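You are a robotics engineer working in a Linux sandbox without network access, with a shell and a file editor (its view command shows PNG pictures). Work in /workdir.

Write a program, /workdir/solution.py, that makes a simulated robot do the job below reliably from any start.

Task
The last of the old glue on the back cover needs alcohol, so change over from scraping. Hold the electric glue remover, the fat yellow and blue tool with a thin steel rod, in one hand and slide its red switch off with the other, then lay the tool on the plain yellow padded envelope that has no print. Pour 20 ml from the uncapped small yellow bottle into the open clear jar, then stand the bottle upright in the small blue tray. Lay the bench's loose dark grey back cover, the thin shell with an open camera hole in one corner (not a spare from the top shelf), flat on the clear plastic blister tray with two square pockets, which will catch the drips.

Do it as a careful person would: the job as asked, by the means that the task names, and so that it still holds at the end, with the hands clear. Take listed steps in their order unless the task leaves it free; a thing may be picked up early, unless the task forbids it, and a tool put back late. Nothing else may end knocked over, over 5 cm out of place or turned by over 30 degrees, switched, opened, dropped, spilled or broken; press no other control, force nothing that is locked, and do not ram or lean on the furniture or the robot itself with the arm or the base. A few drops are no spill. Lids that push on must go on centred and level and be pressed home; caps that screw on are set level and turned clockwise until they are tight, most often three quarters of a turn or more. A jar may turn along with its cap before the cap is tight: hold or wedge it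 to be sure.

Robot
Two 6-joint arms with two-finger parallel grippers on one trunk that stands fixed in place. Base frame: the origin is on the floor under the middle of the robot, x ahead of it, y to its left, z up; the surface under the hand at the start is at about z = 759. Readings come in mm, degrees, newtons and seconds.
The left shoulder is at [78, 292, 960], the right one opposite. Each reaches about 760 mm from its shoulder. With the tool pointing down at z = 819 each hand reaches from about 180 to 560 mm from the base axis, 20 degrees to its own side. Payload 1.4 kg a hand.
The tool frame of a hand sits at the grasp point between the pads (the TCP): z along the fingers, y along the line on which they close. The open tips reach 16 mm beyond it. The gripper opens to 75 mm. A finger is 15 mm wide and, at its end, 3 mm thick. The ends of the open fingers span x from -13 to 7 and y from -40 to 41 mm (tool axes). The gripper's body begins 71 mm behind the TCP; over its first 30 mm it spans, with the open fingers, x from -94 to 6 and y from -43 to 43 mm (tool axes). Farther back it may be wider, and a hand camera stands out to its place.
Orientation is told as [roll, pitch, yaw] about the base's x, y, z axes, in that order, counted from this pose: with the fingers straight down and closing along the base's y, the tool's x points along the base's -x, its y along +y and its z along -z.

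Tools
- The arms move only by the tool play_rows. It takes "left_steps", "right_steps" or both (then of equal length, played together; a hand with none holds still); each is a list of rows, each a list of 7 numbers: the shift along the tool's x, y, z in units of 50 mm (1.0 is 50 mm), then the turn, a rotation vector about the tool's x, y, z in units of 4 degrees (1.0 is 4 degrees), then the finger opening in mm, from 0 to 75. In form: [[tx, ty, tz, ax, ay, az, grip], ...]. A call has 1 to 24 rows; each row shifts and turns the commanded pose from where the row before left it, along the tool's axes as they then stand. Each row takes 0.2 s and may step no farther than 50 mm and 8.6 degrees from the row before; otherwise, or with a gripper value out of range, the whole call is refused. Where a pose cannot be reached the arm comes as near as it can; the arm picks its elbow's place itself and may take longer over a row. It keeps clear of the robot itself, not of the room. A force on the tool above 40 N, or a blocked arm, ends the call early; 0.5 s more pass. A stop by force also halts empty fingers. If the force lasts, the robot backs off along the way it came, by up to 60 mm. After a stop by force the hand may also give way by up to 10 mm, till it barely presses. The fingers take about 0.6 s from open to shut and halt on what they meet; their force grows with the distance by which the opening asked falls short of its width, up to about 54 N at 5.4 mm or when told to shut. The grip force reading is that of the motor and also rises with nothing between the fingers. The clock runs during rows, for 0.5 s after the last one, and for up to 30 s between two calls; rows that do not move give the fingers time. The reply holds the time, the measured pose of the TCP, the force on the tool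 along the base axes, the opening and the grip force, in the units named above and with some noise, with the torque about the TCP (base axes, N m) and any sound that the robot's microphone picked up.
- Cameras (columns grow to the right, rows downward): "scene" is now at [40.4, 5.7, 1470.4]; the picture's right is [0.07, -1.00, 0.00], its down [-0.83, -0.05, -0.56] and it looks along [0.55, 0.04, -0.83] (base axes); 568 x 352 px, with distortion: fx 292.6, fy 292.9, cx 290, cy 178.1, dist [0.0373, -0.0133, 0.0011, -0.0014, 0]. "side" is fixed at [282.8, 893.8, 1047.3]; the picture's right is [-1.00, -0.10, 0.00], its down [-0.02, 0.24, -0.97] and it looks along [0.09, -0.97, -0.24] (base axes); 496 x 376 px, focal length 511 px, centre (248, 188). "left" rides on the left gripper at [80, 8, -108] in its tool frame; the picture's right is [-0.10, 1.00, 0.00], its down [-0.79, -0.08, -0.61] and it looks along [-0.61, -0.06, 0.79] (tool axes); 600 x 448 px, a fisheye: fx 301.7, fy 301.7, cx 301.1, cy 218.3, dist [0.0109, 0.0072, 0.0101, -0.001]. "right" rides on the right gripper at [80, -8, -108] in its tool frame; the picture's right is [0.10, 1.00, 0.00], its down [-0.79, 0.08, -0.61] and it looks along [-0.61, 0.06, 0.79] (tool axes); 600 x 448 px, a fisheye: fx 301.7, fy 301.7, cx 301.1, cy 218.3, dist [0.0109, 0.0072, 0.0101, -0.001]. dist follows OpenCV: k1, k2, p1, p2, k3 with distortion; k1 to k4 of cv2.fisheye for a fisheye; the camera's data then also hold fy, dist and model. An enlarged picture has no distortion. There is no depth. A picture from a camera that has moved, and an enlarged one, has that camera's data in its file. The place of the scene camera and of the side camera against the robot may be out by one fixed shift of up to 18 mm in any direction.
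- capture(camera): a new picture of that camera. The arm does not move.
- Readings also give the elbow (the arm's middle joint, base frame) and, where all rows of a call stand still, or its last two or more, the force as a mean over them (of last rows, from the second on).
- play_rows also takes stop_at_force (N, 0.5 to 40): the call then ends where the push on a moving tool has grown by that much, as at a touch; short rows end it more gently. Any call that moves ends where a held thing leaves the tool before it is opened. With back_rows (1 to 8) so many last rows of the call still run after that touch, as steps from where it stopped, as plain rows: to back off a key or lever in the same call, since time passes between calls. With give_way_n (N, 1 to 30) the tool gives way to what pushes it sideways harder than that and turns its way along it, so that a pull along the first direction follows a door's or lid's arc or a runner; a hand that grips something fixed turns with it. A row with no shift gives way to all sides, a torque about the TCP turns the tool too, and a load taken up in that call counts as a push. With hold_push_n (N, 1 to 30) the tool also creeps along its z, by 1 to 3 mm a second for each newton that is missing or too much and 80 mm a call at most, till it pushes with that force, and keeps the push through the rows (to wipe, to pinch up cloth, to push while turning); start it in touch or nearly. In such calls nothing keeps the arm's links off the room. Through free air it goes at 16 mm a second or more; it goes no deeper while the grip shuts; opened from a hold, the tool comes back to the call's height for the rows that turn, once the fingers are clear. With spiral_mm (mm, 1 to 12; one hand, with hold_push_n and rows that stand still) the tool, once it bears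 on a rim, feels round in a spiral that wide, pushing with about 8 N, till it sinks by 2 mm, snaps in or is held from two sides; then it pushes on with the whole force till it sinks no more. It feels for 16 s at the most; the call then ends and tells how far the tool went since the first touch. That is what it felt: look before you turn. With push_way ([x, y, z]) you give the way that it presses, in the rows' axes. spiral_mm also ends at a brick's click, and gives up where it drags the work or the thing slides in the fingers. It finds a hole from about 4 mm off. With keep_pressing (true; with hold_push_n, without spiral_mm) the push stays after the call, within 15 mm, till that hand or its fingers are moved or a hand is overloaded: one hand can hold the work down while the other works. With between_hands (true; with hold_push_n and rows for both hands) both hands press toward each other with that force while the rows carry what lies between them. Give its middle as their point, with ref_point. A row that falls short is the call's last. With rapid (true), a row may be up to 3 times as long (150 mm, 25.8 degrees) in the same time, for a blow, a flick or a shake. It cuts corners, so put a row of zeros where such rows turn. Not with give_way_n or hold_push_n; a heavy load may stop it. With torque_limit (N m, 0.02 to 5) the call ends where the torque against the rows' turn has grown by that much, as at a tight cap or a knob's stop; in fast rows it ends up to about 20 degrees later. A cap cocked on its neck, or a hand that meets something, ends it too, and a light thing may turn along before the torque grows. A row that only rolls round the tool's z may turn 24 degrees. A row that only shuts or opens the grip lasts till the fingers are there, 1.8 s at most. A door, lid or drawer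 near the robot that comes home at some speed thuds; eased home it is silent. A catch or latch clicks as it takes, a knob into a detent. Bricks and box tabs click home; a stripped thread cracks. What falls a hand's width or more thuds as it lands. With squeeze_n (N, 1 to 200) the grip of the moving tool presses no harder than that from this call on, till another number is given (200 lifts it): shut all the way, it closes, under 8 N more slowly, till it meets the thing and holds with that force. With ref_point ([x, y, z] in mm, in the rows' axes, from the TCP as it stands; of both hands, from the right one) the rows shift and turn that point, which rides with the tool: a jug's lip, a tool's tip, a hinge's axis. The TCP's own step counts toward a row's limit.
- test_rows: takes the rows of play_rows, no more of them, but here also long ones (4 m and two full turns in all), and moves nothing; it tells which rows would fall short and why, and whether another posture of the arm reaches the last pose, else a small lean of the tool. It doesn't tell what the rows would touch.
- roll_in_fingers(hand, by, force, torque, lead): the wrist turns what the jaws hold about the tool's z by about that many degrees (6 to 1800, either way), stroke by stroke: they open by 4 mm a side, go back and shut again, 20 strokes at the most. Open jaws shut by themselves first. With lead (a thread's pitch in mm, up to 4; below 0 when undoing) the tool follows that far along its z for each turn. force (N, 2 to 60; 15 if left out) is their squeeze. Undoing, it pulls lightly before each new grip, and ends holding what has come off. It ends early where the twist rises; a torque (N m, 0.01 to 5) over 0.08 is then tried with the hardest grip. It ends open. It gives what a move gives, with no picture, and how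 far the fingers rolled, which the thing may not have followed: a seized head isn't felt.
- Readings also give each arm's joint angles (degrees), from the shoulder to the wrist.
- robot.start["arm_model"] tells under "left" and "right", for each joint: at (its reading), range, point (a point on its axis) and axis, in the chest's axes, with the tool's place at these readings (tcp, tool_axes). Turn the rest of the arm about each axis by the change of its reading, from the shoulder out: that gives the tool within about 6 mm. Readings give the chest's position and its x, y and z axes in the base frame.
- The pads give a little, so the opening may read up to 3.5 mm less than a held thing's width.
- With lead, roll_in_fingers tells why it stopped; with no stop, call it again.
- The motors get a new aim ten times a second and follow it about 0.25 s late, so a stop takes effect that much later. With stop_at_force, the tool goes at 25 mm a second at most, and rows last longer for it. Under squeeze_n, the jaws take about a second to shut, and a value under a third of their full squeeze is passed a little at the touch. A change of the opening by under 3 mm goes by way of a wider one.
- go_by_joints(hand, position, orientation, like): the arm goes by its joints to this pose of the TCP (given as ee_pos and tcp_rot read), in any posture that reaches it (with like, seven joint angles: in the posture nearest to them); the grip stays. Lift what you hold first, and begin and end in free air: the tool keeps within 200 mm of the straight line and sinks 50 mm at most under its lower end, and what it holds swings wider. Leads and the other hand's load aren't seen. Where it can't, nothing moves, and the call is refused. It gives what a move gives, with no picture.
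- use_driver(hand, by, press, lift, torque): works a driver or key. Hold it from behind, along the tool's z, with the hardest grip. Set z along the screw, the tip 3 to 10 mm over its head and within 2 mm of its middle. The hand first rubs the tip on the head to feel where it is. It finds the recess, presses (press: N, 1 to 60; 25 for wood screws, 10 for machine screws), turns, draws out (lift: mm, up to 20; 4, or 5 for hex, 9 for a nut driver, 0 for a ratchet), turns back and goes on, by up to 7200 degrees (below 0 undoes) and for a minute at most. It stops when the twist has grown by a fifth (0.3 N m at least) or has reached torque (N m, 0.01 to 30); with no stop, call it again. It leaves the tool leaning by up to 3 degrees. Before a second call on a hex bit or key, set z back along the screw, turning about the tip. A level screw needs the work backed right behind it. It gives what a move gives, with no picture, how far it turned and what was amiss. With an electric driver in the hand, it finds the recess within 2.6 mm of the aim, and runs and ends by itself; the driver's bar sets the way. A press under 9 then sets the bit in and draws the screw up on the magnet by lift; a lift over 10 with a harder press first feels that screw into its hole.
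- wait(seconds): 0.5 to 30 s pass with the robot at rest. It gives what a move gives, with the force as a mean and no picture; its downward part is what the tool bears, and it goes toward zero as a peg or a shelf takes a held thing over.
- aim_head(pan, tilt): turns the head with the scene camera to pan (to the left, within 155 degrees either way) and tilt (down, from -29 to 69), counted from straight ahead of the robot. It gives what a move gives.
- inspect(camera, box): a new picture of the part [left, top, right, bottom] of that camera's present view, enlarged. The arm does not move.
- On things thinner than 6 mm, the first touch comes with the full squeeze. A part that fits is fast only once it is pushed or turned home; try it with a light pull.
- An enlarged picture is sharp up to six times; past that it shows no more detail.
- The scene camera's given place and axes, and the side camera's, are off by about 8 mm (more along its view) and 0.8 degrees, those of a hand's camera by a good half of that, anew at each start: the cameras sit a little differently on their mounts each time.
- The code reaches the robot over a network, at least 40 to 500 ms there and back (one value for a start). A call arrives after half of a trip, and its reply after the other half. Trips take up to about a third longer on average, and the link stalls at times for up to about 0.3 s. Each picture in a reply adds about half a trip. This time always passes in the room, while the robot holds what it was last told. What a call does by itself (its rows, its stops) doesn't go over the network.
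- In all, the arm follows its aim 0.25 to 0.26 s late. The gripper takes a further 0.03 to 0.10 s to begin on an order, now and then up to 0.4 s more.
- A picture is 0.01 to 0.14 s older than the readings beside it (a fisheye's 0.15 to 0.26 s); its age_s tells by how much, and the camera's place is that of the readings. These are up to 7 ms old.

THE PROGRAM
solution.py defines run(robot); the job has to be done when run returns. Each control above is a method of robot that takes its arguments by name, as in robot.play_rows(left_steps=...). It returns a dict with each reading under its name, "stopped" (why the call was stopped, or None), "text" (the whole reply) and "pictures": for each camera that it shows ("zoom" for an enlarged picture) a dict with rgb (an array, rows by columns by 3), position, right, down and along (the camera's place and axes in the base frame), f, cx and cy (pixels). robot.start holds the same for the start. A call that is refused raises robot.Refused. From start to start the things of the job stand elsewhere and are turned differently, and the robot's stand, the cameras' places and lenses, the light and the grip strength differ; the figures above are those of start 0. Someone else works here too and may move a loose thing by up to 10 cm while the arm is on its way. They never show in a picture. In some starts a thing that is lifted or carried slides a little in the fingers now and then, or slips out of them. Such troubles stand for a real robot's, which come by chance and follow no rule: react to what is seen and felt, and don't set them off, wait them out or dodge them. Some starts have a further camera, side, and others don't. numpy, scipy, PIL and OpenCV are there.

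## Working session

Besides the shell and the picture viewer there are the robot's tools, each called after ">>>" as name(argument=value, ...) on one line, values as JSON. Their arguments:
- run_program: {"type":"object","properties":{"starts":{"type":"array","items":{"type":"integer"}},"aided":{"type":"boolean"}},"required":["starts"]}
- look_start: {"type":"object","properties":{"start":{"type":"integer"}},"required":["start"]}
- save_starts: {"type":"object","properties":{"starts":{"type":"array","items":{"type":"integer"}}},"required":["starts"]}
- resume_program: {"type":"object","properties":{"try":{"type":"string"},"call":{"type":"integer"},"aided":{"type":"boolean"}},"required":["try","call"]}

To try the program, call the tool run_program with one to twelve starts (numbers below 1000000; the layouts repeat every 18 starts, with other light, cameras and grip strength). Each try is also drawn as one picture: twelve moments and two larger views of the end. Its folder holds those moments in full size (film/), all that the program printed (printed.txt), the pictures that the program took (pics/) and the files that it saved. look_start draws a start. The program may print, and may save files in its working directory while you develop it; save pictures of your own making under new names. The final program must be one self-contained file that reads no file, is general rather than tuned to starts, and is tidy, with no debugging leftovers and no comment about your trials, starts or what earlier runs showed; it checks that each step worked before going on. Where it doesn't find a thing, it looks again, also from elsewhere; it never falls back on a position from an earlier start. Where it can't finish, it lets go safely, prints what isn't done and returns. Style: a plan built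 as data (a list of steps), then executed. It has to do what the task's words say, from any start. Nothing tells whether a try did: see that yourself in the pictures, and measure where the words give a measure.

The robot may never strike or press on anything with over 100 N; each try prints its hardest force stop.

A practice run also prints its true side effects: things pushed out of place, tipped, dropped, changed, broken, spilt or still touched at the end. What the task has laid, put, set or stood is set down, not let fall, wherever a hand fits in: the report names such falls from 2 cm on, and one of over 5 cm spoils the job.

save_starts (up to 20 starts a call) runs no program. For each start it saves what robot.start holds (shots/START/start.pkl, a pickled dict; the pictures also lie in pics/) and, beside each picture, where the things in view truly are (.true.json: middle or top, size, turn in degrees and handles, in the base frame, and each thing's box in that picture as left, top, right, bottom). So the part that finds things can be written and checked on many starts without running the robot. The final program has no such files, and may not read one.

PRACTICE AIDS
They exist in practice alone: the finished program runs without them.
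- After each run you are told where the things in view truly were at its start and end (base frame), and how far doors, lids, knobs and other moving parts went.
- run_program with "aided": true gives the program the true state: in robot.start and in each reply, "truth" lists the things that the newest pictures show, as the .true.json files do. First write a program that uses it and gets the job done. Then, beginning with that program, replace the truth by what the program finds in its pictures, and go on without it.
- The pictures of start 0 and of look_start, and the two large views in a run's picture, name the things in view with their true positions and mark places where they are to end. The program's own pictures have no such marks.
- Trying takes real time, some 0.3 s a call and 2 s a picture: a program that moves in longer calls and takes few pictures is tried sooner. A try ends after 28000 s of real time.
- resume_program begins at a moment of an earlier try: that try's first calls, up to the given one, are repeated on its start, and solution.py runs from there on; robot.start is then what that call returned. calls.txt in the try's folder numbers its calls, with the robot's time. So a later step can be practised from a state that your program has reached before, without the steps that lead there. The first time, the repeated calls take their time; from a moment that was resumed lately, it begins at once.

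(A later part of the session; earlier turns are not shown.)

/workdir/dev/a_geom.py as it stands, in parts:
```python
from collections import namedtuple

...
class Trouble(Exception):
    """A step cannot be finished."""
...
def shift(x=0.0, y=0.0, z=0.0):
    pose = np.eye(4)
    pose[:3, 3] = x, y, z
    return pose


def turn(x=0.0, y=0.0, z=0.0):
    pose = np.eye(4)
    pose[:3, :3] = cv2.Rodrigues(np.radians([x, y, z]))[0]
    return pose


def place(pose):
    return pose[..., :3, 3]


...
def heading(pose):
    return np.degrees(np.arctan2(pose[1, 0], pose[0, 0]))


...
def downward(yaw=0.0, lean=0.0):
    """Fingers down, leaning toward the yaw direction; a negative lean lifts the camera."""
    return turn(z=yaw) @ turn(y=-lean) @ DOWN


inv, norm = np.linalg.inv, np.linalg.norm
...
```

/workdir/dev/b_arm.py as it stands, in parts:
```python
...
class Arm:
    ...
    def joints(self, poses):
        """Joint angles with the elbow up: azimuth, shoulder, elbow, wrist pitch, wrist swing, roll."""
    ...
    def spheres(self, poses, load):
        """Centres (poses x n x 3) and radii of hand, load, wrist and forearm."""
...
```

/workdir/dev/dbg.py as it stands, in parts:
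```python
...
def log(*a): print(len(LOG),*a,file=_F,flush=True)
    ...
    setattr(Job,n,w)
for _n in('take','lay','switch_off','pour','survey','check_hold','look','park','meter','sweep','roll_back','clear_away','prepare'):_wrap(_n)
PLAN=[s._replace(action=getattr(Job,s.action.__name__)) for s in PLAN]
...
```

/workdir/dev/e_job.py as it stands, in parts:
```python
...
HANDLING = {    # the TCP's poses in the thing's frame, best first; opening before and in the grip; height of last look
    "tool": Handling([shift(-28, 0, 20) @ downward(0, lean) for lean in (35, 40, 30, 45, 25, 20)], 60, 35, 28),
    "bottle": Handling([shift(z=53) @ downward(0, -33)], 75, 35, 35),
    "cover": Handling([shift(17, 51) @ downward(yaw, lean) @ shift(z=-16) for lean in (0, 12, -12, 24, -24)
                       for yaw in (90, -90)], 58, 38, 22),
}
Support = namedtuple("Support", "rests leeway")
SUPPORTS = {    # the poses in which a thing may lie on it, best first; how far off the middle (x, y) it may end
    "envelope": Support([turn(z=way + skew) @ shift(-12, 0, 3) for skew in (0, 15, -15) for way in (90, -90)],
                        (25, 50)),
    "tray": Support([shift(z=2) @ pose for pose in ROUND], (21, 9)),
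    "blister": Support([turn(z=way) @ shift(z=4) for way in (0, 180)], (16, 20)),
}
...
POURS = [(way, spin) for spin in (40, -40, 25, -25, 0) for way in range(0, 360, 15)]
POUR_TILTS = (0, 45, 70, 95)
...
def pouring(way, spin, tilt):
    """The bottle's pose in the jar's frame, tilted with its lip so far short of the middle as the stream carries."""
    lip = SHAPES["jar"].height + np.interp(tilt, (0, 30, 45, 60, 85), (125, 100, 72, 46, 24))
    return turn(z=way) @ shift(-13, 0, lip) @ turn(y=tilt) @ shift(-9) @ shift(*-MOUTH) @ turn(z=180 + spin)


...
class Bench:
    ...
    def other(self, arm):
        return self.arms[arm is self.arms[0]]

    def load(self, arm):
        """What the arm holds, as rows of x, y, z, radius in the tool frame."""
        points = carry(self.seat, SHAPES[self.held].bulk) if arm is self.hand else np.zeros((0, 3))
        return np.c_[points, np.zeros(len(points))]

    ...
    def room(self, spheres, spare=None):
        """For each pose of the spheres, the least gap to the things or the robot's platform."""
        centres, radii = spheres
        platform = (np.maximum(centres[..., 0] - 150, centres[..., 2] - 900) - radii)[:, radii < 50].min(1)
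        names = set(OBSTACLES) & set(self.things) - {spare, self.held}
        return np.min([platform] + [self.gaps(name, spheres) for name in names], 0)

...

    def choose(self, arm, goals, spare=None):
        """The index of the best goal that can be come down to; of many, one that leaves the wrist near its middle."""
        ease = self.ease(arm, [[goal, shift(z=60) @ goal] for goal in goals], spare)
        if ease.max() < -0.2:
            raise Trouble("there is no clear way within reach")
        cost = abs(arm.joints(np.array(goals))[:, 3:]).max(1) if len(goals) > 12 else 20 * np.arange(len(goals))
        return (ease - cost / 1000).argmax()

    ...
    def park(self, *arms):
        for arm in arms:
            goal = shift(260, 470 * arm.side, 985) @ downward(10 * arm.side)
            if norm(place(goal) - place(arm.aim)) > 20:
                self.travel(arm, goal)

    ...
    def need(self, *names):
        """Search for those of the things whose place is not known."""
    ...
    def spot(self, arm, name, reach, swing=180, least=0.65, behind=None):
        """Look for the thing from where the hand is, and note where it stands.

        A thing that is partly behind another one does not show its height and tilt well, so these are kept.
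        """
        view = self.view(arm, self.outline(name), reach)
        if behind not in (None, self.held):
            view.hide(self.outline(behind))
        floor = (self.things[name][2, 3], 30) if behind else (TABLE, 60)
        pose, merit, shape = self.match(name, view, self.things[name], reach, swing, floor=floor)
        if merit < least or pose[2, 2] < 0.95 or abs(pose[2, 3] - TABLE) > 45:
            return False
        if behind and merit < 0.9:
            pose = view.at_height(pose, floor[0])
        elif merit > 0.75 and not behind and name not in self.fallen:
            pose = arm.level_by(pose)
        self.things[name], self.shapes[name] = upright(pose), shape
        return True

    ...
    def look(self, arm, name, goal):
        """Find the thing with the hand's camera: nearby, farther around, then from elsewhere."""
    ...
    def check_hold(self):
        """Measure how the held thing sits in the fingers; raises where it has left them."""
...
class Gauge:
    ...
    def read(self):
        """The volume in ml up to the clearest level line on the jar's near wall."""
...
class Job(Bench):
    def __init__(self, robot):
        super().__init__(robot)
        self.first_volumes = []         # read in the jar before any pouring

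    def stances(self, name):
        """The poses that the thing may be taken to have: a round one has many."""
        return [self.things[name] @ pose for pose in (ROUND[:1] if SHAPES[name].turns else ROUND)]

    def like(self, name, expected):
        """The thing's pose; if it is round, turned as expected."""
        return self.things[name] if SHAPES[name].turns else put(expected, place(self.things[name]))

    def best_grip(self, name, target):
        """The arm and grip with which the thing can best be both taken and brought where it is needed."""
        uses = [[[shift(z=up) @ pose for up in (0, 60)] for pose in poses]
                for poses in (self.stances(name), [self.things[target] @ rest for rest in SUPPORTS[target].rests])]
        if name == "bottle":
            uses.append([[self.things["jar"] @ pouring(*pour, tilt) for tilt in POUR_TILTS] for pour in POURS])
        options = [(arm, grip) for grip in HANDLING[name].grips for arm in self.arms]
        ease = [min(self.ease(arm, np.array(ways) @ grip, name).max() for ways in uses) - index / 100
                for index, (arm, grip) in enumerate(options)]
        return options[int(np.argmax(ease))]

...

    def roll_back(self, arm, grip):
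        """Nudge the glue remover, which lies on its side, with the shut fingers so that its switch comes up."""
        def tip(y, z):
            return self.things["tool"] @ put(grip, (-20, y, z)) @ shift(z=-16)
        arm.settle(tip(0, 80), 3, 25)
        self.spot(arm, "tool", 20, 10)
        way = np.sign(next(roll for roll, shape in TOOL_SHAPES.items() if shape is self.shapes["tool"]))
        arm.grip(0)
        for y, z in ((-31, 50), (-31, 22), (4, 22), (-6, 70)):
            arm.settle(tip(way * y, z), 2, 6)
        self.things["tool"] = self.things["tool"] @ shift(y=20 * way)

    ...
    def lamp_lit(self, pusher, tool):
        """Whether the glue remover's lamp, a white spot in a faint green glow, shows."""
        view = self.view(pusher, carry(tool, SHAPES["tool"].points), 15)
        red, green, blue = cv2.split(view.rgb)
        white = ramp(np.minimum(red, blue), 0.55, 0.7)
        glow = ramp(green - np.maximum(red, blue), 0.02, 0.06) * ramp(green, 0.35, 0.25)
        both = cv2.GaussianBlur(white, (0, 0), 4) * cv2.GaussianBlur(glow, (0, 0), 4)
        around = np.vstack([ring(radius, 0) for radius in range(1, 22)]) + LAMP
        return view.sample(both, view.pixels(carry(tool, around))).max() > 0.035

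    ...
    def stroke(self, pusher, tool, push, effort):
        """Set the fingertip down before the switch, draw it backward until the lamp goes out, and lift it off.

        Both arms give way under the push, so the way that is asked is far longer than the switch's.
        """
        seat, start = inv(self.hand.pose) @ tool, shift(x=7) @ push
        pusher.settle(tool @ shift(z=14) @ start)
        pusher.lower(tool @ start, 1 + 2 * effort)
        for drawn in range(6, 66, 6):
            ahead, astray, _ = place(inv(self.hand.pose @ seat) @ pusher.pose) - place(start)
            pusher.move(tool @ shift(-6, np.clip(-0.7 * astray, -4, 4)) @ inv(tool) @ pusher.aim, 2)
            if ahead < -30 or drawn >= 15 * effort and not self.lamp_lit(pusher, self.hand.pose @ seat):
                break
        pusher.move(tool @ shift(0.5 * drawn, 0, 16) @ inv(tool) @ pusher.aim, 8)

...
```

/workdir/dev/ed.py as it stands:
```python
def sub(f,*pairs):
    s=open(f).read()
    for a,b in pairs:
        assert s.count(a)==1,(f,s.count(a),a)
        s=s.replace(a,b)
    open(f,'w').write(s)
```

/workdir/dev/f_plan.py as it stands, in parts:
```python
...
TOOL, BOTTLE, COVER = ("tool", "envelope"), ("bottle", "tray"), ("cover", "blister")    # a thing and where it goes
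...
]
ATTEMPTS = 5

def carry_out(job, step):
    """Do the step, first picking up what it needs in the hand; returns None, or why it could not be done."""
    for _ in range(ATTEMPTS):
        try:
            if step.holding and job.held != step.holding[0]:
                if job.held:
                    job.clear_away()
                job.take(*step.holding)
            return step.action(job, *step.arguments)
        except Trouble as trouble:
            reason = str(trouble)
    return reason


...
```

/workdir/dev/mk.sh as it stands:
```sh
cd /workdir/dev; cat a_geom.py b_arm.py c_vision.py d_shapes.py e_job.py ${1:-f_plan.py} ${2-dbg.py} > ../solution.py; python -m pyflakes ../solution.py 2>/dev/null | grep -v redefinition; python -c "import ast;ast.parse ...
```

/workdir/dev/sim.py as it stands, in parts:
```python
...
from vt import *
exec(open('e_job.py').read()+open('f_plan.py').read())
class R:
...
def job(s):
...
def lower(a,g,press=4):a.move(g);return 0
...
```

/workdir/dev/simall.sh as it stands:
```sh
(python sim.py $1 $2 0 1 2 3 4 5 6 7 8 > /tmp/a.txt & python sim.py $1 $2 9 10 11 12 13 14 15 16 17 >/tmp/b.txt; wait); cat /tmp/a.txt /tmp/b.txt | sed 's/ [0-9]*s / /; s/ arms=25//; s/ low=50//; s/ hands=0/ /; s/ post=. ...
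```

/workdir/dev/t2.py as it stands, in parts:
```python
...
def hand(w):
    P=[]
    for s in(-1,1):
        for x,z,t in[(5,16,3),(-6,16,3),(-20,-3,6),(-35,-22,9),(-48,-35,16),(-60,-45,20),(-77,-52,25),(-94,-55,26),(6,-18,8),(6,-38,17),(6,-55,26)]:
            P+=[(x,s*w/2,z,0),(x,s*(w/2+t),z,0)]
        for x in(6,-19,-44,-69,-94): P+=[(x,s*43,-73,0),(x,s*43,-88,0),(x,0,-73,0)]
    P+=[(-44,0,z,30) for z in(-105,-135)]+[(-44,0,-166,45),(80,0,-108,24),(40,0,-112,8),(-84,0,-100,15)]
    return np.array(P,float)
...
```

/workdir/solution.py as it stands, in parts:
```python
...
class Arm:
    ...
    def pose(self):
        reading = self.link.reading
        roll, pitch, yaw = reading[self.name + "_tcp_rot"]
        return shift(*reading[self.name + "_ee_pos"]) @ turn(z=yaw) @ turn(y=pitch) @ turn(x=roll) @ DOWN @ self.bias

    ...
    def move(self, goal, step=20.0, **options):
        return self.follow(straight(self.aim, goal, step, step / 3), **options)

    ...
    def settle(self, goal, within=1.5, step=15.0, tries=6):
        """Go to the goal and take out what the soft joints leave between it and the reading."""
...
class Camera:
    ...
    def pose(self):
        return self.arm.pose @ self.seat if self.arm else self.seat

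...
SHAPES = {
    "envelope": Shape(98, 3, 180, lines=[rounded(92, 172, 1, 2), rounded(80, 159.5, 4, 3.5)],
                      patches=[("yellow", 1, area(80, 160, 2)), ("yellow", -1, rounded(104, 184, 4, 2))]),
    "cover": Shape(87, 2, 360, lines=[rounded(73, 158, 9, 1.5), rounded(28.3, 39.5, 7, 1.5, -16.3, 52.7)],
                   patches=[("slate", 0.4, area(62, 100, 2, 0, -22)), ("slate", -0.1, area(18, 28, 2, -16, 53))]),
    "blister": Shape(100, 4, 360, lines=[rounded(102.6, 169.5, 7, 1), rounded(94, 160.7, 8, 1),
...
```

View /tmp/m.png

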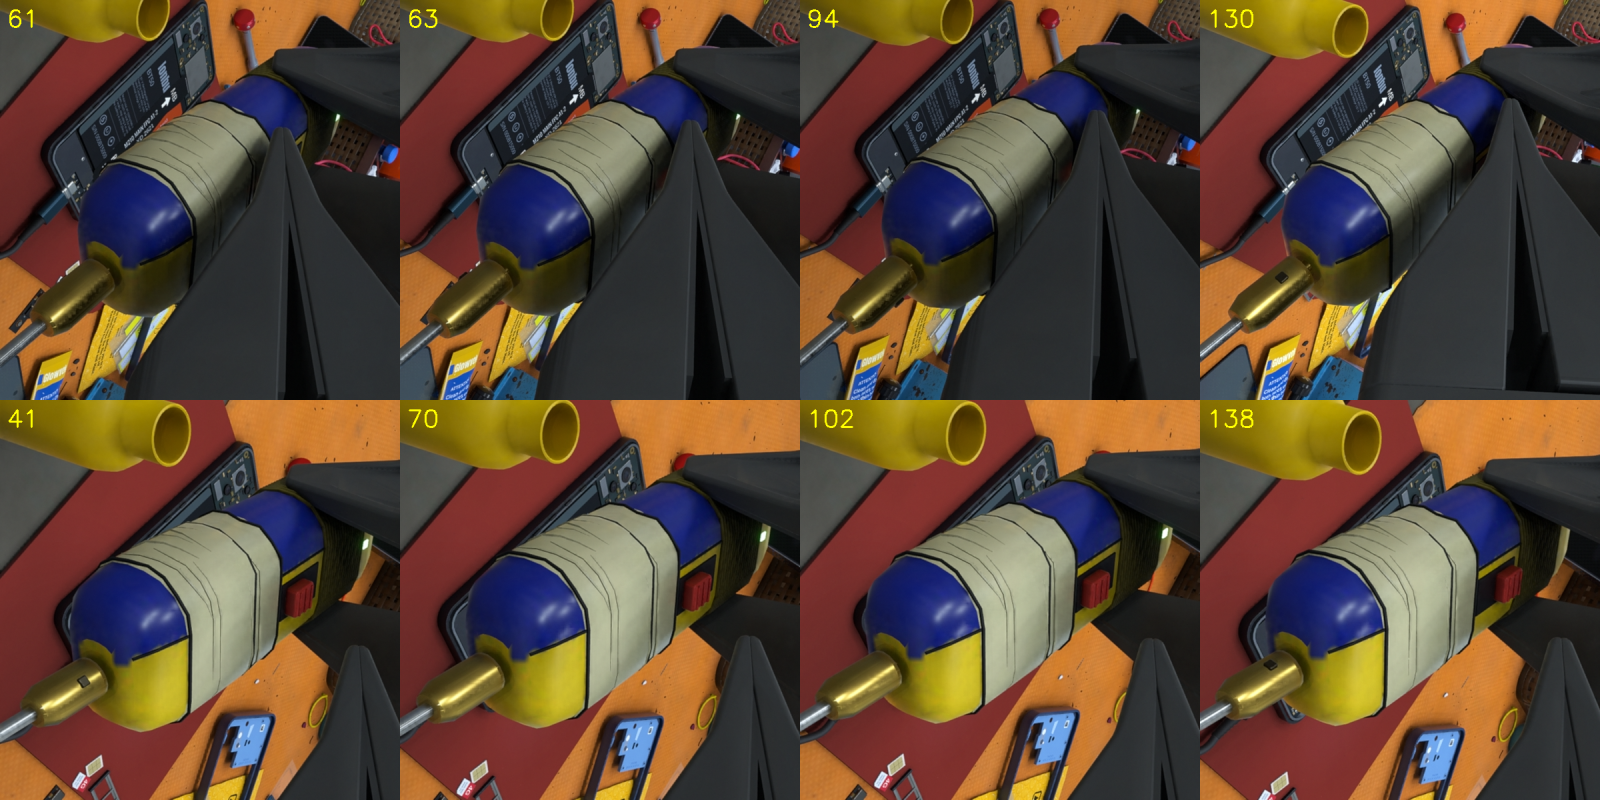

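```bash
cd /workdir/dev; cat > /tmp/e3.py <<'E'
import sys;sys.path.insert(0,'/workdir/dev')
from ed import sub
sub('e_job.py',
(' and not behind and name not in self.fallen:',' and not behind:'),
('''        if ease.max() < -0.2:
            raise Trouble("there is no clear way within reach")''','''        if ease.max() < -0.2:
            del self.things[name]
            raise Trouble(f"there is no clear way to the {name} within reach")'''),
('def choose(self, arm, goals, spare=None):','def choose(self, arm, goals, name):'),
('''"""The index of the best goal that can be come down to; of many, one that leaves the wrist near its middle."""
        ease = self.ease(arm, [[goal, shift(z=60) @ goal] for goal in goals], spare)''',
'''"""The index of the best goal at the thing; of many, one that leaves the wrist near its middle."""
        ease = self.ease(arm, [[goal, shift(z=50) @ goal] for goal in goals], name)'''),
('.max() > 0.035','.max() > 0.02'),
('''            pusher.move(tool @ shift(-6, np.clip(-0.7 * astray, -4, 4)) @ inv(tool) @ pusher.aim, 2)
            if ahead < -30 or drawn >= 15 * effort and not self.lamp_lit(pusher, self.hand.pose @ seat):
''','''            dark = drawn >= 21 * effort and not self.lamp_lit(pusher, self.hand.pose @ seat)
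            pusher.move(tool @ shift(-6, np.clip(-0.7 * astray, -4, 4)) @ inv(tool) @ pusher.aim, 2)
            if dark or ahead < -34:
'''),
('''Support([turn(z=way) @ shift(z=4) for way in (0, 180)], (16, 20)),''','''Support([turn(z=way + skew) @ shift(z=4) for skew in (0, 10, -10) for way in (0, 180)], (16, 20)),'''),
('''        self.first_volumes = [] ''','''        self.tried = Counter()          # how often each grip of each thing was tried
        self.first_volumes = [] '''))
s=open('e_job.py').read()
a=s.index('    def best_grip(');b=s.index('    def roll_back')
s=s[:a]+'''    def grip_merits(self, name, target):
        """For each arm and grip: how well the thing can be taken and used with it, even if it nods in the fingers."""
        uses = [[[shift(z=up) @ pose for up in (0, 50)] for pose in poses]
                for poses in (self.stances(name), [self.things[target] @ rest for rest in SUPPORTS[target].rests])]
        if name == "bottle":
            uses.append([[self.things["jar"] @ pouring(*pour, tilt) for tilt in POUR_TILTS] for pour in POURS])
        merits = {}
        for index, grip in enumerate(HANDLING[name].grips):
            for arm in self.arms:
                ease = [np.mean([self.ease(arm, np.array(ways) @ grip @ turn(y=nod), name) for nod in (-7, 0, 7)], 0)
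                        .max() for ways in uses]
                merits[arm, index] = min(ease) + sum(ease) / 4 - index / 40 - 0.3 * self.tried[name, arm, index]
        return merits

    def approach(self, name, target):
        """Choose arm and grip, and look at the thing from above. Returns them with the thing's pose."""
        for _ in range(6):
            merits = self.grip_merits(name, target)
            arm, index = max(merits, key=merits.get)
            self.park(self.other(arm))
            arm.opening, grip, stances = HANDLING[name].opening, HANDLING[name].grips[index], self.stances(name)
            expected = stances[self.choose(arm, [stance @ grip for stance in stances], name)]
            self.look(arm, name, expected @ grip)
            found, merits = inv(expected) @ self.like(name, expected), self.grip_merits(name, target)
            if self.shapes[name] is not SHAPES[name]:
                self.roll_back(arm, grip)
            elif norm(place(found)) < 45 and abs(heading(found)) < 20 and (
                    merits[arm, index] > max(merits.values()) - 0.4):
                self.tried[name, arm, index] += 1
                return arm, grip, expected
        raise Trouble(f"the {name} does not lie ready to be taken")

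    def take(self, name, target):
        """Pick the thing up so that it can later be set down on the target."""
        self.need(name, target, *["jar"] * (name == "bottle"))
        near, (arm, grip, stance) = HANDLING[name].near, self.approach(name, target)
        for up, reach in ((70, 25), (near, 12)):
            for _ in range(3):
                stance = self.like(name, stance)
                arm.settle(shift(z=up) @ stance @ grip, 2.5, 25)
                if not (self.spot(arm, name, reach, 10) or up > near and self.spot(arm, name, 110, 20)):
                    raise Trouble(f"the {name} is no longer where it was seen")
                if norm(place(self.things[name]) - place(stance)) < 20:
                    break
        stance = self.like(name, stance)
        arm.settle(shift(z=near - 6) @ stance @ grip)
        if not (arm.lower(stance @ grip) < 14 if name == "cover" else arm.settle(stance @ grip, 1.5, 8)):
            arm.move(shift(z=70) @ arm.aim)
            raise Trouble(f"the fingers did not get round the {name}")
        self.held, self.hand, self.seat = name, arm, inv(arm.pose) @ stance
        self.fallen.discard(name)
        arm.grip(0)
        for up, step in ((25, 6), (50, 15)):
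            arm.move(shift(z=up) @ arm.aim, step)
            self.check_hold()

'''+s[b:]
open('e_job.py','w').write(s)
sub('a_geom.py',('import namedtuple','import Counter, namedtuple'))
sub('f_plan.py',('''first picking up what it needs in the hand; returns None, or why it could not be done."""
    for _ in range(ATTEMPTS):
        try:
            if step.holding and job.held != step.holding[0]:
''','''first picking up what it needs in the hand; returns None, or why it could not be done.

    Where it keeps failing, the thing is put back and taken afresh.
    """
    for attempt in range(ATTEMPTS):
        try:
            if step.holding and (job.held != step.holding[0] or attempt in (2, 4)):
'''),('ATTEMPTS = 5','ATTEMPTS = 6'))
E
python3 /tmp/e3.py; sh mk.sh f_plan.py ""; awk 'length>120' ../solution.py | head -5 | cut -c1-150; sh mk.sh; sh simall.sh 0 0; cat > t34.py <<'E'
from sim import *
import sim
for s in range(18):
    J=sim.J=job(s);o=[]
    for name,target in(TOOL,BOTTLE,COVER):
        t=time.time();m=J.grip_merits(name,target);a,i=max(m,key=m.get);g=HANDLING[name].grips[i]
        o.append('%s%d:%2.0f %.1f'%(a.name[0],i,np.degrees(np.arccos(-g[2,2])),m[a,i]))
        if name=='bottle':dt=time.time()-t
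    print(s,*o,'%.1fs'%dt,end=' | ' if s%2==0 else '\n')
E
python3 t34.py
```

```text
0 slack=9 room=18 seen=78 (llr) bl=0(100 72 30 36 )
1 slack=13 room=18 seen=70 (llr) bl=0(97 52 19 38 )
2 slack=8 room=18 seen=69 (llr) bl=0(93 47 19 41 )
3 slack=7 room=17 seen=67 (lrr) bl=0(100 47 24 30 )
4 slack=8 room=18 seen=69 (llr) bl=0(93 49 19 40 )
5 slack=1(take:bottle:) room=10(lay:None:grip/let_go>jar) seen=59 (llr) bl=0(99 60 11 29 )
6 slack=9 room=18 seen=69 (llr) bl=0(100 43 19 41 )
7 slack=9 room=7(take:None:settle>jar) seen=69 (llr) bl=0(93 49 19 41 )
8 slack=8 room=17 seen=78 (llr) bl=0(100 72 27 36 )
9 slack=8 room=18 seen=69 (llr) bl=0(96 60 13 41 )
10 slack=12 room=17 seen=69 (llr) bl=0(92 47 19 41 )
11 slack=11 room=17 seen=78 (lrr) bl=0(92 60 30 35 )
12 slack=6 room=18 seen=69 (llr) bl=0(93 47 19 41 )
13 slack=10 room=18 seen=59 (llr) bl=0(99 60 10 29 )
14 slack=9 room=4(take:None:settle>jar) seen=69 (llr) bl=0(100 46 12 40 )
15 slack=10 room=14(take:bottle:grip>tray) seen=69 (lrr) bl=0(92 47 19 41 )
16 slack=9 room=18 seen=68 (llr) bl=0(100 47 11 41 )
17 slack=6 room=18 seen=78 (llr) bl=0(100 71 27 35 )
0 l0:35 0.8 l0:33 1.4 r1: 0 1.5 0.2s | 1 l4:25 1.4 l0:33 1.6 r2:12 1.4 0.2s
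2 l0:35 1.5 l0:33 1.4 r6:24 1.4 0.2s | 3 l4:25 1.4 r0:33 1.2 r5:12 1.1 0.2s
4 l0:35 1.5 l0:33 1.4 r0: 0 1.5 0.3s | 5 l0:35 1.5 l0:33 1.0 r9:24 0.9 0.2s
6 l5:20 1.3 l0:33 1.6 r0: 0 1.5 0.2s | 7 l2:30 0.3 l0:33 1.4 r0: 0 1.5 0.2s
8 l0:35 1.5 l0:33 1.6 r1: 0 1.5 0.2s | 9 l3:45 0.9 l0:33 1.4 r0: 0 1.5 0.2s
10 l0:35 1.5 l0:33 1.5 r0: 0 1.5 0.2s | 11 l5:20 1.3 r0:33 1.5 r1: 0 1.3 0.2s
12 l0:35 1.5 l0:33 1.5 r0: 0 1.5 0.2s | 13 l2:30 1.4 l0:33 1.5 r9:24 1.3 0.2s
14 l2:30 0.3 l0:33 1.5 r6:24 1.4 0.2s | 15 l0:35 1.5 r0:33 1.4 r0: 0 1.5 0.3s
16 l0:35 1.5 l0:33 1.6 r2:12 1.4 0.2s | 17 l0:35 1.5 l0:33 1.6 r0: 0 1.5 0.2s
```

```bash
cd /workdir/dev; cat > t35.py <<'E'
from sim import *
import sim
for s in (7,14,0,9):
    J=sim.J=job(s);a=J.arms[0];a.opening=60;print(s,place(J.things['tool'])[:2],place(inv(J.things['tool'])@J.things['jar'])[:2].round(),end=' ')
    for lean in(15,20,25,30,35,40,45):
        P=np.array([shift(z=u)@J.things['tool']@shift(-28,0,20)@downward(0,lean) for u in(0,50)])
        print('%d: e%s r%.0f'%(lean,a.joints(P)[:,2].round(),J.room(a.spheres(P,J.load(a)),'tool').min()),end=' ')
    print()
E
python3 t35.py; python3 sm.py 010_start14 | grep "TAKE too"; grep "grip \[" ../runs/010_start14/log.txt | head -1
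```

```text
7 [633. 229.] [-80. -87.] 15: e[14. 14.] r17 20: e[40. 30.] r13 25: e[54. 48.] r10 30: e[64. 60.] r7 35: e[72. 69.] r5 40: e[80. 77.] r3 45: e[86. 83.] r1 
14 [633. 229.] [-90. -73.] 15: e[14. 14.] r17 20: e[40. 30.] r13 25: e[54. 48.] r8 30: e[64. 60.] r4 35: e[72. 69.] r1 40: e[80. 77.] r-2 45: e[86. 83.] r-4 
0 [583. 179.] [ -48. -105.] 15: e[58. 52.] r20 20: e[68. 64.] r20 25: e[77. 73.] r20 30: e[84. 81.] r20 35: e[91. 88.] r21 40: e[97. 95.] r23 45: e[103. 101.] r24 
9 [683.  78.] [-178. -159.] 15: e[14. 14.] r117 20: e[14. 14.] r116 25: e[14. 14.] r115 30: e[14. 14.] r114 35: e[14. 14.] r114 40: e[41. 35.] r113 45: e[54. 51.] r112 
  13 TAKE too:sp.99@4.99@4.98@3 too:ch.72.71
32    grip [-29.1   0.3  18.6] z [ 23.6  -0.5 -52.2] y [ 1.5 57.3  0.2]
```

```bash
cd /workdir/dev; python3 - <<'E'
from ed import sub
sub('e_job.py',('(35, 40, 30, 45, 25, 20)], 60, 35, 28)','(35, 30, 25, 40, 20, 45)], 52, 35, 28)'))
sub('dbg.py',("'take','lay','switch_off','pour','survey'","'take','approach','lay','switch_off','pour','survey'"))
E
python3 t34.py | cut -c1-100 | awk '{print $1,$2,$3,"|",$(NF/2+1),$(NF/2+2),$(NF/2+3)}' | tr '\n' ';'; python3 sim.py 0 0 7 14; sh mk.sh
```

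```text
0 l0:35 0.8 | | 1 l2:25;2 l0:35 1.5 | | 3 l2:25;4 l0:35 1.5 | | 5 l0:35;6 l4:20 1.3 | | 7 l1:30;8 l0:35 1.5 | | 9 l5:45;10 l0:35 1.5 | | 11 l4:20;12 l0:35 1.5 | | 13 l1:30;14 l1:30 0.3 | 15 l0:35 1.5;16 l0:35 1.5 | 17 l0:35 1.5;7 9s slack=9 arms=25 room=10(take:None:settle>jar) low=50 seen=69 hands=0(llr) tilt=-25 post=485(slack29) bl=0(93 49 19 41 )
14 8s slack=9 arms=25 room=6(take:None:settle>jar) low=50 seen=69 hands=0(llr) tilt=-27 post=485(slack24) bl=0(100 46 12 40 )
```

>>> run_program(starts=[9,21,23,25,26,28])

```text
start 9: the program ran to its end; ended at 433 s after 315 calls; force stops 0; side effects: none; picture: runs/011_start9/film.png
truly, at the start (base frame, mm): electric glue remover middle [683.0, 78.0, 772.0], turned -38.0 degrees; wide padded envelope middle [460.0, 213.0, 761.0], turned -100.0 degrees; yellow needle bottle middle [502.0, -18.0, 806.0], turned 50.0 degrees; alcohol jar middle [445.0, 62.0, 791.0], turned 2.0 degrees; screw tray middle [408.0, -36.0, 765.0], turned -106.0 degrees; phone back cover middle [414.0, -352.0, 760.0], turned -43.0 degrees; two-pocket blister tray middle [579.0, -328.0, 761.0], turned -6.0 degrees; jar lid middle [600.0, 450.0, 765.0], turned -90.0 degrees; needle cap middle [600.0, 350.0, 783.0], turned -90.0 degrees
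truly, at the end (base frame, mm): electric glue remover middle [458.0, 212.0, 774.0], turned -9.0 degrees; glue remover switch middle [451.0, 213.0, 789.0], slid to 0.0 (shut 0.0, open 6.0); wide padded envelope middle [460.0, 213.0, 760.0], turned -100.0 degrees; yellow needle bottle middle [402.0, -32.0, 809.0], turned 39.0 degrees; alcohol jar middle [445.0, 62.0, 791.0], turned 2.0 degrees; screw tray middle [408.0, -36.0, 765.0], turned -106.0 degrees; phone back cover middle [581.0, -329.0, 766.0], turned 172.0 degrees; two-pocket blister tray middle [583.0, -325.0, 761.0], turned -5.0 degrees; jar lid middle [600.0, 450.0, 765.0], turned -90.0 degrees; needle cap middle [600.0, 350.0, 783.0], turned -90.0 degrees; glue remover rod middle [535.0, 199.0, 775.0], turned to 645040.4 degrees (shut 0.0, open 360.0)
truly, parts that move: glue remover switch slides from 0 (shut) to 6 (open) mm: 6 at the start, 0 to 6 on the way, 0 at the end; glue remover rod turns from 0 (shut) to 360 (open) degrees: 269190 at the start, 269190 to 645040 on the way, 645040 at the end; screwdriver swivel turns from 0 (shut) to 360 (open) degrees: 0 at the start, 0 to 0 on the way, 0 at the end; charging port slides from 0 (shut) to 0 (open) mm: -0 at the start, -0 to -0 on the way, -0 at the end
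ml 19.5 calls 315

start 21: the program ran to its end; ended at 474 s after 333 calls; force stops 0; side effects: none; picture: runs/011_start21/film.png
truly, at the start (base frame, mm): electric glue remover middle [583.0, 179.0, 772.0], turned -38.0 degrees; glue remover switch middle [582.0, 179.0, 787.0], slid to 6.0 (shut 0.0, open 6.0); wide padded envelope middle [347.0, 313.0, 761.0], turned 78.0 degrees; yellow needle bottle middle [428.0, -133.0, 806.0], turned 128.0 degrees; alcohol jar middle [360.0, 147.0, 791.0], turned 82.0 degrees; screw tray middle [389.0, 3.0, 765.0], turned -169.0 degrees; phone back cover middle [303.0, -103.0, 760.0], turned 72.0 degrees; two-pocket blister tray middle [478.0, -288.0, 761.0], turned -91.0 degrees; charging cable middle [586.0, -347.0, 763.0]; replacement screen middle [658.0, -207.0, 761.0], turned -29.0 degrees; clamping rubber band middle [695.0, -295.0, 766.0]; rubber-banded phone middle [695.0, -295.0, 766.0], turned -24.0 degrees; charging plug middle [596.0, -49.0, 767.0], turned -9.0 degrees; charging board middle [652.0, -95.0, 761.0], turned -94.0 degrees; needle cap middle [500.0, 450.0, 783.0], turned -90.0 degrees; glue tube cap middle [730.0, -430.0, 773.0], turned -90.0 degrees
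truly, at the end (base frame, mm): electric glue remover middle [347.0, 316.0, 774.0], turned -27.0 degrees; wide padded envelope middle [347.0, 312.0, 760.0], turned 78.0 degrees; yellow needle bottle middle [389.0, 3.0, 809.0], turned 128.0 degrees; alcohol jar middle [360.0, 147.0, 791.0], turned 82.0 degrees; screw tray middle [389.0, 3.0, 765.0], turned -169.0 degrees; phone back cover middle [474.0, -287.0, 767.0], turned 89.0 degrees; two-pocket blister tray middle [477.0, -287.0, 761.0], turned -91.0 degrees; needle cap middle [500.0, 450.0, 783.0], turned -90.0 degrees; glue remover rod middle [416.0, 281.0, 775.0], turned to 646388.4 degrees (shut 0.0, open 360.0); jar lid middle [500.0, 550.0, 765.0], turned -90.0 degrees; charging cable middle [586.0, -347.0, 763.0]
truly, parts that move: glue remover switch slides from 0 (shut) to 6 (open) mm: 6 at the start, 0 to 6 on the way, 0 at the end; screwdriver swivel turns from 0 (shut) to 360 (open) degrees: 0 at the start, 0 to 0 on the way, 0 at the end; glue remover rod turns from 0 (shut) to 360 (open) degrees: 265901 at the start, 265901 to 646388 on the way, 646388 at the end; charging port slides from 0 (shut) to 0 (open) mm: -0 at the start, -0 to -0 on the way, -0 at the end
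274 take the cover is no longer where it was seen
ml 19.9 calls 333

start 23: the program ran to its end; ended at 356 s after 274 calls; force stops 0; side effects: none; picture: runs/011_start23/film.png
truly, at the start (base frame, mm): electric glue remover middle [533.0, 179.0, 772.0], turned -38.0 degrees; glue remover switch middle [532.0, 179.0, 787.0], slid to 6.0 (shut 0.0, open 6.0); wide padded envelope middle [410.0, 338.0, 761.0], turned -59.0 degrees; yellow needle bottle middle [325.0, -120.0, 806.0], turned -22.0 degrees; alcohol jar middle [389.0, -3.0, 791.0], turned 6.0 degrees; screw tray middle [281.0, 7.0, 765.0], turned 104.0 degrees; phone back cover middle [256.0, -235.0, 760.0], turned 169.0 degrees; two-pocket blister tray middle [400.0, -277.0, 761.0], turned 168.0 degrees; charging cable middle [535.0, -351.0, 762.0]; replacement screen middle [608.0, -207.0, 761.0], turned -29.0 degrees; clamping rubber band middle [645.0, -295.0, 766.0]; rubber-banded phone middle [645.0, -295.0, 766.0], turned -24.0 degrees; charging board middle [602.0, -95.0, 761.0], turned -94.0 degrees; charging plug middle [546.0, -49.0, 767.0], turned -9.0 degrees; glue tube cap middle [680.0, -430.0, 773.0], turned -90.0 degrees; needle cap middle [450.0, 450.0, 783.0], turned -90.0 degrees
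truly, at the end (base frame, mm): electric glue remover middle [413.0, 336.0, 774.0], turned 31.0 degrees; glue remover switch middle [407.0, 332.0, 789.0], slid to 0.0 (shut 0.0, open 6.0); wide padded envelope middle [410.0, 338.0, 760.0], turned -59.0 degrees; yellow needle bottle middle [280.0, 7.0, 809.0], turned -40.0 degrees; alcohol jar middle [389.0, -3.0, 791.0], turned 6.0 degrees; screw tray middle [281.0, 7.0, 765.0], turned 104.0 degrees; phone back cover middle [256.0, -235.0, 760.0], turned 169.0 degrees; two-pocket blister tray middle [400.0, -277.0, 761.0], turned 168.0 degrees; needle cap middle [450.0, 450.0, 783.0], turned -90.0 degrees; jar lid middle [450.0, 550.0, 765.0], turned -90.0 degrees; glue remover rod middle [479.0, 376.0, 775.0], turned to 568312.4 degrees (shut 0.0, open 360.0); charging cable middle [535.0, -351.0, 762.0]; solder reel middle [622.0, 600.0, 771.0], turned -90.0 degrees
truly, parts that move: glue remover switch slides from 0 (shut) to 6 (open) mm: 6 at the start, -0 to 6 on the way, 0 at the end; screwdriver swivel turns from 0 (shut) to 360 (open) degrees: 0 at the start, 0 to 0 on the way, 0 at the end; glue remover rod turns from 0 (shut) to 360 (open) degrees: 257598 at the start, 257598 to 568312 on the way, 568312 at the end; charging port slides from 0 (shut) to 0 (open) mm: 0 at the start, 0 to 0 on the way, 0 at the end
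268 take the right arm was stopped on its way
269 take the right arm was stopped on its way
270 take the right arm was stopped on its way
271 take the right arm was stopped on its way
272 take the right arm was stopped on its way
273 take the right arm was stopped on its way
Not done: lay the back cover on the blister tray (the right arm was stopped on its way)
ml 19.2 calls 274

start 25: the program ran to its end; ended at 442 s after 311 calls; force stops 0; side effects: none; picture: runs/011_start25/film.png
truly, at the start (base frame, mm): electric glue remover middle [633.0, 229.0, 772.0], turned -38.0 degrees; wide padded envelope middle [422.0, 407.0, 761.0], turned -51.0 degrees; yellow needle bottle middle [352.0, 24.0, 806.0], turned -68.0 degrees; alcohol jar middle [516.0, 210.0, 791.0], turned -64.0 degrees; screw tray middle [362.0, 143.0, 765.0], turned 140.0 degrees; phone back cover middle [350.0, -132.0, 760.0], turned -75.0 degrees; two-pocket blister tray middle [503.0, -211.0, 761.0], turned -8.0 degrees; charging cable middle [635.0, -301.0, 762.0]; replacement screen middle [708.0, -157.0, 761.0], turned -29.0 degrees; clamping rubber band middle [745.0, -245.0, 766.0]; rubber-banded phone middle [745.0, -245.0, 766.0], turned -24.0 degrees; glue tube cap middle [780.0, -380.0, 773.0], turned -90.0 degrees; charging plug middle [646.0, 1.0, 767.0], turned -9.0 degrees; charging board middle [702.0, -45.0, 761.0], turned -94.0 degrees; glue tube middle [790.0, -117.0, 772.0], turned -66.0 degrees
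truly, at the end (base frame, mm): electric glue remover middle [421.0, 402.0, 774.0], turned 39.0 degrees; wide padded envelope middle [422.0, 407.0, 760.0], turned -51.0 degrees; yellow needle bottle middle [363.0, 145.0, 809.0], turned -42.0 degrees; alcohol jar middle [516.0, 210.0, 791.0], turned -64.0 degrees; screw tray middle [362.0, 143.0, 765.0], turned 140.0 degrees; phone back cover middle [508.0, -209.0, 764.0], turned 169.0 degrees; two-pocket blister tray middle [508.0, -208.0, 761.0], turned -8.0 degrees; glue remover rod middle [481.0, 451.0, 775.0], turned to 613723.7 degrees (shut 0.0, open 360.0); needle cap middle [550.0, 500.0, 783.0], turned -90.0 degrees; jar lid middle [550.0, 600.0, 765.0], turned -90.0 degrees
truly, parts that move: glue remover switch slides from 0 (shut) to 6 (open) mm: 6 at the start, -0 to 6 on the way, 0 at the end; screwdriver swivel turns from 0 (shut) to 360 (open) degrees: 0 at the start, 0 to 0 on the way, 0 at the end; glue remover rod turns from 0 (shut) to 360 (open) degrees: 268220 at the start, 268220 to 613724 on the way, 613724 at the end; charging port slides from 0 (shut) to 0 (open) mm: -0 at the start, -0 to -0 on the way, -0 at the end
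ml 19.2 calls 311

start 26: the program ran to its end; ended at 450 s after 308 calls; force stops 0; side effects: none; picture: runs/011_start26/film.png
truly, at the start (base frame, mm): electric glue remover middle [583.0, 179.0, 772.0], turned -38.0 degrees; glue remover switch middle [582.0, 179.0, 787.0], slid to 6.0 (shut 0.0, open 6.0); wide padded envelope middle [354.0, 385.0, 761.0], turned -150.0 degrees; yellow needle bottle middle [437.0, 86.0, 806.0], turned -18.0 degrees; alcohol jar middle [369.0, 188.0, 791.0], turned -173.0 degrees; screw tray middle [356.0, 6.0, 765.0], turned -161.0 degrees; phone back cover middle [284.0, -211.0, 760.0], turned 27.0 degrees; two-pocket blister tray middle [445.0, -180.0, 761.0], turned 176.0 degrees; charging cable middle [585.0, -351.0, 762.0]; replacement screen middle [658.0, -207.0, 761.0], turned -29.0 degrees; clamping rubber band middle [695.0, -295.0, 766.0]; rubber-banded phone middle [695.0, -295.0, 766.0], turned -24.0 degrees; charging plug middle [596.0, -49.0, 767.0], turned -9.0 degrees; glue tube cap middle [730.0, -430.0, 773.0], turned -90.0 degrees; glue tube middle [740.0, -167.0, 772.0], turned -66.0 degrees; SIM tray middle [691.0, -66.0, 763.0], turned -103.0 degrees
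truly, at the end (base frame, mm): electric glue remover middle [350.0, 387.0, 774.0], turned -60.0 degrees; wide padded envelope middle [354.0, 385.0, 760.0], turned -150.0 degrees; yellow needle bottle middle [359.0, 12.0, 809.0], turned -13.0 degrees; alcohol jar middle [369.0, 188.0, 791.0], turned -173.0 degrees; screw tray middle [356.0, 6.0, 765.0], turned -161.0 degrees; phone back cover middle [443.0, -181.0, 764.0], turned 176.0 degrees; two-pocket blister tray middle [445.0, -180.0, 761.0], turned 176.0 degrees; glue remover rod middle [389.0, 321.0, 775.0], turned to 603478.9 degrees (shut 0.0, open 360.0); needle cap middle [500.0, 450.0, 783.0], turned -90.0 degrees; jar lid middle [500.0, 550.0, 765.0], turned -90.0 degrees; charging cable middle [585.0, -351.0, 762.0]
truly, parts that move: glue remover switch slides from 0 (shut) to 6 (open) mm: 6 at the start, 0 to 6 on the way, 0 at the end; screwdriver swivel turns from 0 (shut) to 360 (open) degrees: 0 at the start, 0 to 0 on the way, 0 at the end; glue remover rod turns from 0 (shut) to 360 (open) degrees: 270215 at the start, 270215 to 603479 on the way, 603479 at the end; charging port slides from 0 (shut) to 0 (open) mm: -0 at the start, -0 to -0 on the way, -0 at the end
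ml 19.2 calls 308

start 28: the program ran to its end; ended at 505 s after 382 calls; force stops 0; side effects: none; picture: runs/011_start28/film.png
truly, at the start (base frame, mm): electric glue remover middle [633.0, 229.0, 772.0], turned -38.0 degrees; wide padded envelope middle [378.0, 383.0, 761.0], turned 148.0 degrees; yellow needle bottle middle [446.0, 2.0, 806.0], turned 49.0 degrees; alcohol jar middle [502.0, 106.0, 791.0], turned 121.0 degrees; screw tray middle [380.0, 176.0, 765.0], turned 159.0 degrees; phone back cover middle [344.0, -234.0, 760.0], turned 14.0 degrees; two-pocket blister tray middle [486.0, -251.0, 761.0], turned -172.0 degrees; charging cable middle [635.0, -301.0, 762.0]; replacement screen middle [708.0, -157.0, 761.0], turned -29.0 degrees; clamping rubber band middle [745.0, -245.0, 766.0]; rubber-banded phone middle [745.0, -245.0, 766.0], turned -24.0 degrees; glue tube cap middle [780.0, -380.0, 773.0], turned -90.0 degrees; charging plug middle [646.0, 1.0, 767.0], turned -9.0 degrees; charging board middle [702.0, -45.0, 761.0], turned -94.0 degrees; needle cap middle [550.0, 500.0, 783.0], turned -90.0 degrees; jar lid middle [550.0, 600.0, 765.0], turned -90.0 degrees
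truly, at the end (base frame, mm): electric glue remover middle [375.0, 379.0, 774.0], turned 61.0 degrees; wide padded envelope middle [378.0, 383.0, 760.0], turned 148.0 degrees; yellow needle bottle middle [377.0, 170.0, 809.0], turned -124.0 degrees; alcohol jar middle [503.0, 106.0, 791.0], turned 122.0 degrees; screw tray middle [380.0, 176.0, 765.0], turned 159.0 degrees; phone back cover middle [484.0, -256.0, 764.0], turned 8.0 degrees; two-pocket blister tray middle [484.0, -252.0, 761.0], turned -172.0 degrees; glue remover rod middle [413.0, 446.0, 775.0], turned to 632811.3 degrees (shut 0.0, open 360.0); needle cap middle [550.0, 500.0, 783.0], turned -90.0 degrees; jar lid middle [550.0, 600.0, 765.0], turned -90.0 degrees
truly, parts that move: glue remover switch slides from 0 (shut) to 6 (open) mm: 6 at the start, -0 to 6 on the way, 0 at the end; screwdriver swivel turns from 0 (shut) to 360 (open) degrees: 0 at the start, 0 to 0 on the way, 0 at the end; glue remover rod turns from 0 (shut) to 360 (open) degrees: 263367 at the start, 263367 to 632811 on the way, 632811 at the end; charging port slides from 0 (shut) to 0 (open) mm: -0 at the start, -0 to -0 on the way, -0 at the end
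ml 19.9 calls 382
```

```bash
cd /workdir/dev; cat > t36.py <<'E'
import pickle,sys,glob
for r in sorted(glob.glob('/workdir/runs/'+sys.argv[1]+'*')):
  L=pickle.load(open(r+'/log.pkl','rb'));k=0
  for n,l in enumerate(L):
    for t in l[2]['text'].split('\n'):
        if 'short' in t and k<4:k+=1;print(r[-2:],n+1,t[t.index('('):][:130],[round(x) for x in l[2][t.split()[0]+'_joint angles']],[round(x) for x in l[2][t.split()[0]+'_ee_pos']])
    if l[2]['stopped']:print(r[-2:],n+1,l[2]['stopped'][:100])
E
python3 t36.py 011; awk '$1>=262 && $1<=270' ../runs/011_start23/log.txt | cut -c1-130; python3 sm.py 011_start21 011_start28 | grep -v "TAKE [tb]\|LAY [et]" | cut -c1-420
```

```text
23 268 (row 14: the arm would meet the robot's body; short by 4.0 mm and 8.0 degrees) [11, -17, 0, 136, 60, 86, 4] [203, -256, 906]
23 269 (row 1: the arm would meet the robot's body; short by 4.0 mm and 7.0 degrees) [11, -17, 0, 136, 60, 86, 4] [203, -256, 906]
23 270 (row 1: the arm would meet the robot's body; short by 4.0 mm and 7.0 degrees) [11, -17, 0, 136, 60, 86, 4] [203, -256, 906]
23 271 (row 1: the arm would meet the robot's body; short by 5.0 mm and 7.0 degrees) [11, -17, 0, 136, 60, 86, 4] [203, -256, 906]
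25 226 (row 11: joint 4 at its end (1 is at the shoulder); short by 6.0 mm and 7.0 degrees) [25, 58, 0, 38, 87, 106, -79] [527, 177, 913]
28 289 (row 10: joint 4 at its end (1 is at the shoulder); short by 4.0 mm and 6.0 degrees) [32, 61, 0, 32, 88, 94, -91] [508, 87, 898]
262    mv r let_go 4 at [267.2  16.9 832.4] lag [-3.4 -0.8 -5.2] [-0.3  1.3 -0.2] F [-0.3, 1.7, -4.3] w 74.8 0.0 t 330.1
263    mv r let_go 3 at [269.   18.2 887.1] lag [-1.6  0.5 -5.5] [-0.2  1.  -0.2] F [0.6, 0.3, -2.2] w 74.8 0.0 t 331.3
264 see bottle spot 0.84 [273.6  18.3 763.3] tilt [ 0.3 -0.6] yaw -63.0 ('d', [-1.0, -3.3, 12.5])
265 see tray spot 1.00 [275.4  17.1 763.1] tilt [ 0.3 -0.1] yaw -72.4 ('d', [0.4, -1.0, 1.7])
265 >> take ['cover', 'blister'] cpu 158 wall 815
265 >> approach ['cover', 'blister'] cpu 158 wall 815
265 >> park ['left'] cpu 158 wall 815
265 >> look ['right', 'cover', ''] cpu 158 wall 815
266    mv r travel 8 at [ 272.4 -228.   906.5] lag [-0.1  3.   1.5] [ 0.2 -0.2  0.5] F [3.9, 1.0, 1.6] w 58.1 0.0 t 336.3
267 see cover spot 1.00 [ 249.7 -236.7  762.9] tilt [1.5 0.4] yaw 170.4 ('d', [-39.7, -3.9, 3.9])
267 >> park ['left'] cpu 166 wall 830
267 >> look ['right', 'cover', ''] cpu 166 wall 830
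268    mv r travel 22 at [ 202.8 -256.1  905.8] lag [0. 0. 0.] [ 0. -0. -0.] F [-2.0, -0.4, -1.4] w 58.1 0.0 t 347.9
268 !! look Trouble('the right arm was stopped on its way')
268 !! approach Trouble('the right arm was stopped on its way')
268 !! take Trouble('the right arm was stopped on its way')
268 >> take ['cover', 'blister'] cpu 166 wall 838
268 >> approach ['cover', 'blister'] cpu 166 wall 838
268 >> park ['left'] cpu 166 wall 838
268 >> look ['right', 'cover', ''] cpu 166 wall 838
269    mv r travel 10 at [ 202.9 -256.   905.9] lag [0. 0. 0.] [ 0. -0. -0.] F [-0.7, -0.4, -1.1] w 58.1 0.0 t 348.9
269 !! look Trouble('the right arm was stopped on its way')
269 !! approach Trouble('the right arm was stopped on its way')
269 !! take Trouble('the right arm was stopped on its way')
269 >> take ['cover', 'blister'] cpu 166 wall 839
269 >> approach ['cover', 'blister'] cpu 166 wall 839
269 >> park ['left'] cpu 167 wall 840
269 >> look ['right', 'cover', ''] cpu 167 wall 840
270    mv r travel 10 at [ 202.9 -256.   905.9] lag [0. 0. 0.] [ 0.  0. -0.] F [-0.7, -0.8, -1.4] w 58.1 0.0 t 350.1
270 !! look Trouble('the right arm was stopped on its way')
270 !! approach Trouble('the right arm was stopped on its way')
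270 !! take Trouble('the right arm was stopped on its way')
270 >> take ['cover', 'blister'] cpu 167 wall 841
270 >> approach ['cover', 'blister'] cpu 167 wall 841
270 >> park ['left'] cpu 167 wall 842
270 >> look ['right', 'cover', ''] cpu 167 wall 842
011_start21  S.971.931.96.93.72.82
  36 SWITCH_OFF too:ch.79 too:se.60 <swi F> too:se.47 <swi F> <low -1.5> <lam T> <lam T> <lam F> too:se.62 <swi T> too:se.49 <swi T>
  124 POUR jar:sp.90 bot:ch.75 jar:wa.84 bot:ch.76 jar:sp1 bot:ch.76 jar:sp.96 bot:ch.76 jar:sp.99 bot:ch.75 jar:sp.98 bot:ch.75 jar:sp.95 bot:ch.76 jar:sp.96 bot:ch.76 jar:sp.95 bot:ch.76 jar:sp.95 bot:ch.76 jar:sp.95 bot:ch.76 jar:sp.95 bot:ch.76 jar:sp.94 bot:ch.77 jar:sp.94 bot:ch.78 jar:sp.95 bot:ch.80 jar:sp.95 bot:ch.78 jar:sp.95 bot:ch.79 jar:sp.89 g3 6 9 10 10 13 15 15 15 16 18 17 17 20 20
  266 TAKE cov:sp1@21@0.13@-4 !!take Trouble('the cover is no longer where it was 
  274 TAKE cov:sp.47@01@21@11@11@0 <low -0.0> cov:ch11
  300 LAY bli:sp.96@3 cov:ch.95 bli:sp.97@6 cov:ch.96 bli:sp.44@4 <low -6.3> bli:sp.59@-1 cov:sp.90@7 bli:sp.81@2
011_start28  S.931.911.94.92.69.84
  32 SWITCH_OFF too:ch.49 too:se.88 <swi F> too:se.83 <swi F> <low -3.9> <lam T> <lam T> <lam T> <lam F> too:se.82 <swi T> too:se.84 <swi T>
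  127 POUR jar:sp.90 bot:ch.76 jar:wa.92 bot:ch.78 jar:sp.83 bot:ch.77 jar:sp.93 bot:ch.75 jar:sp.93 bot:ch.75 jar:sp.93 bot:ch.75 jar:sp.93 bot:ch.73 jar:sp.96 bot:ch.75 jar:sp.97 bot:ch.75 jar:sp.97 bot:ch.72 jar:sp.97 bot:ch.75 jar:sp.97 bot:ch.75 jar:sp.96 bot:ch.74 jar:sp.97 bot:ch.75 jar:sp.94 bot:ch.75 jar:sp.95 bot:ch.75 jar:sp.95 g2 4 7 8 8 10 13 14 15 16 16 16 17 17 18 18 18 18 19 19 18 18 18 18 18 18 19 20
  324 TAKE cov:sp1@-31@-01@-1 <low 1.3> cov:ch.99.94
  346 LAY bli:sp.97@5 cov:ch1 bli:sp.67@7 cov:ch.98 bli:sp.27@7 <low -4.7> bli:sp.83@-1 cov:sp.96@4 bli:sp.97@3
```

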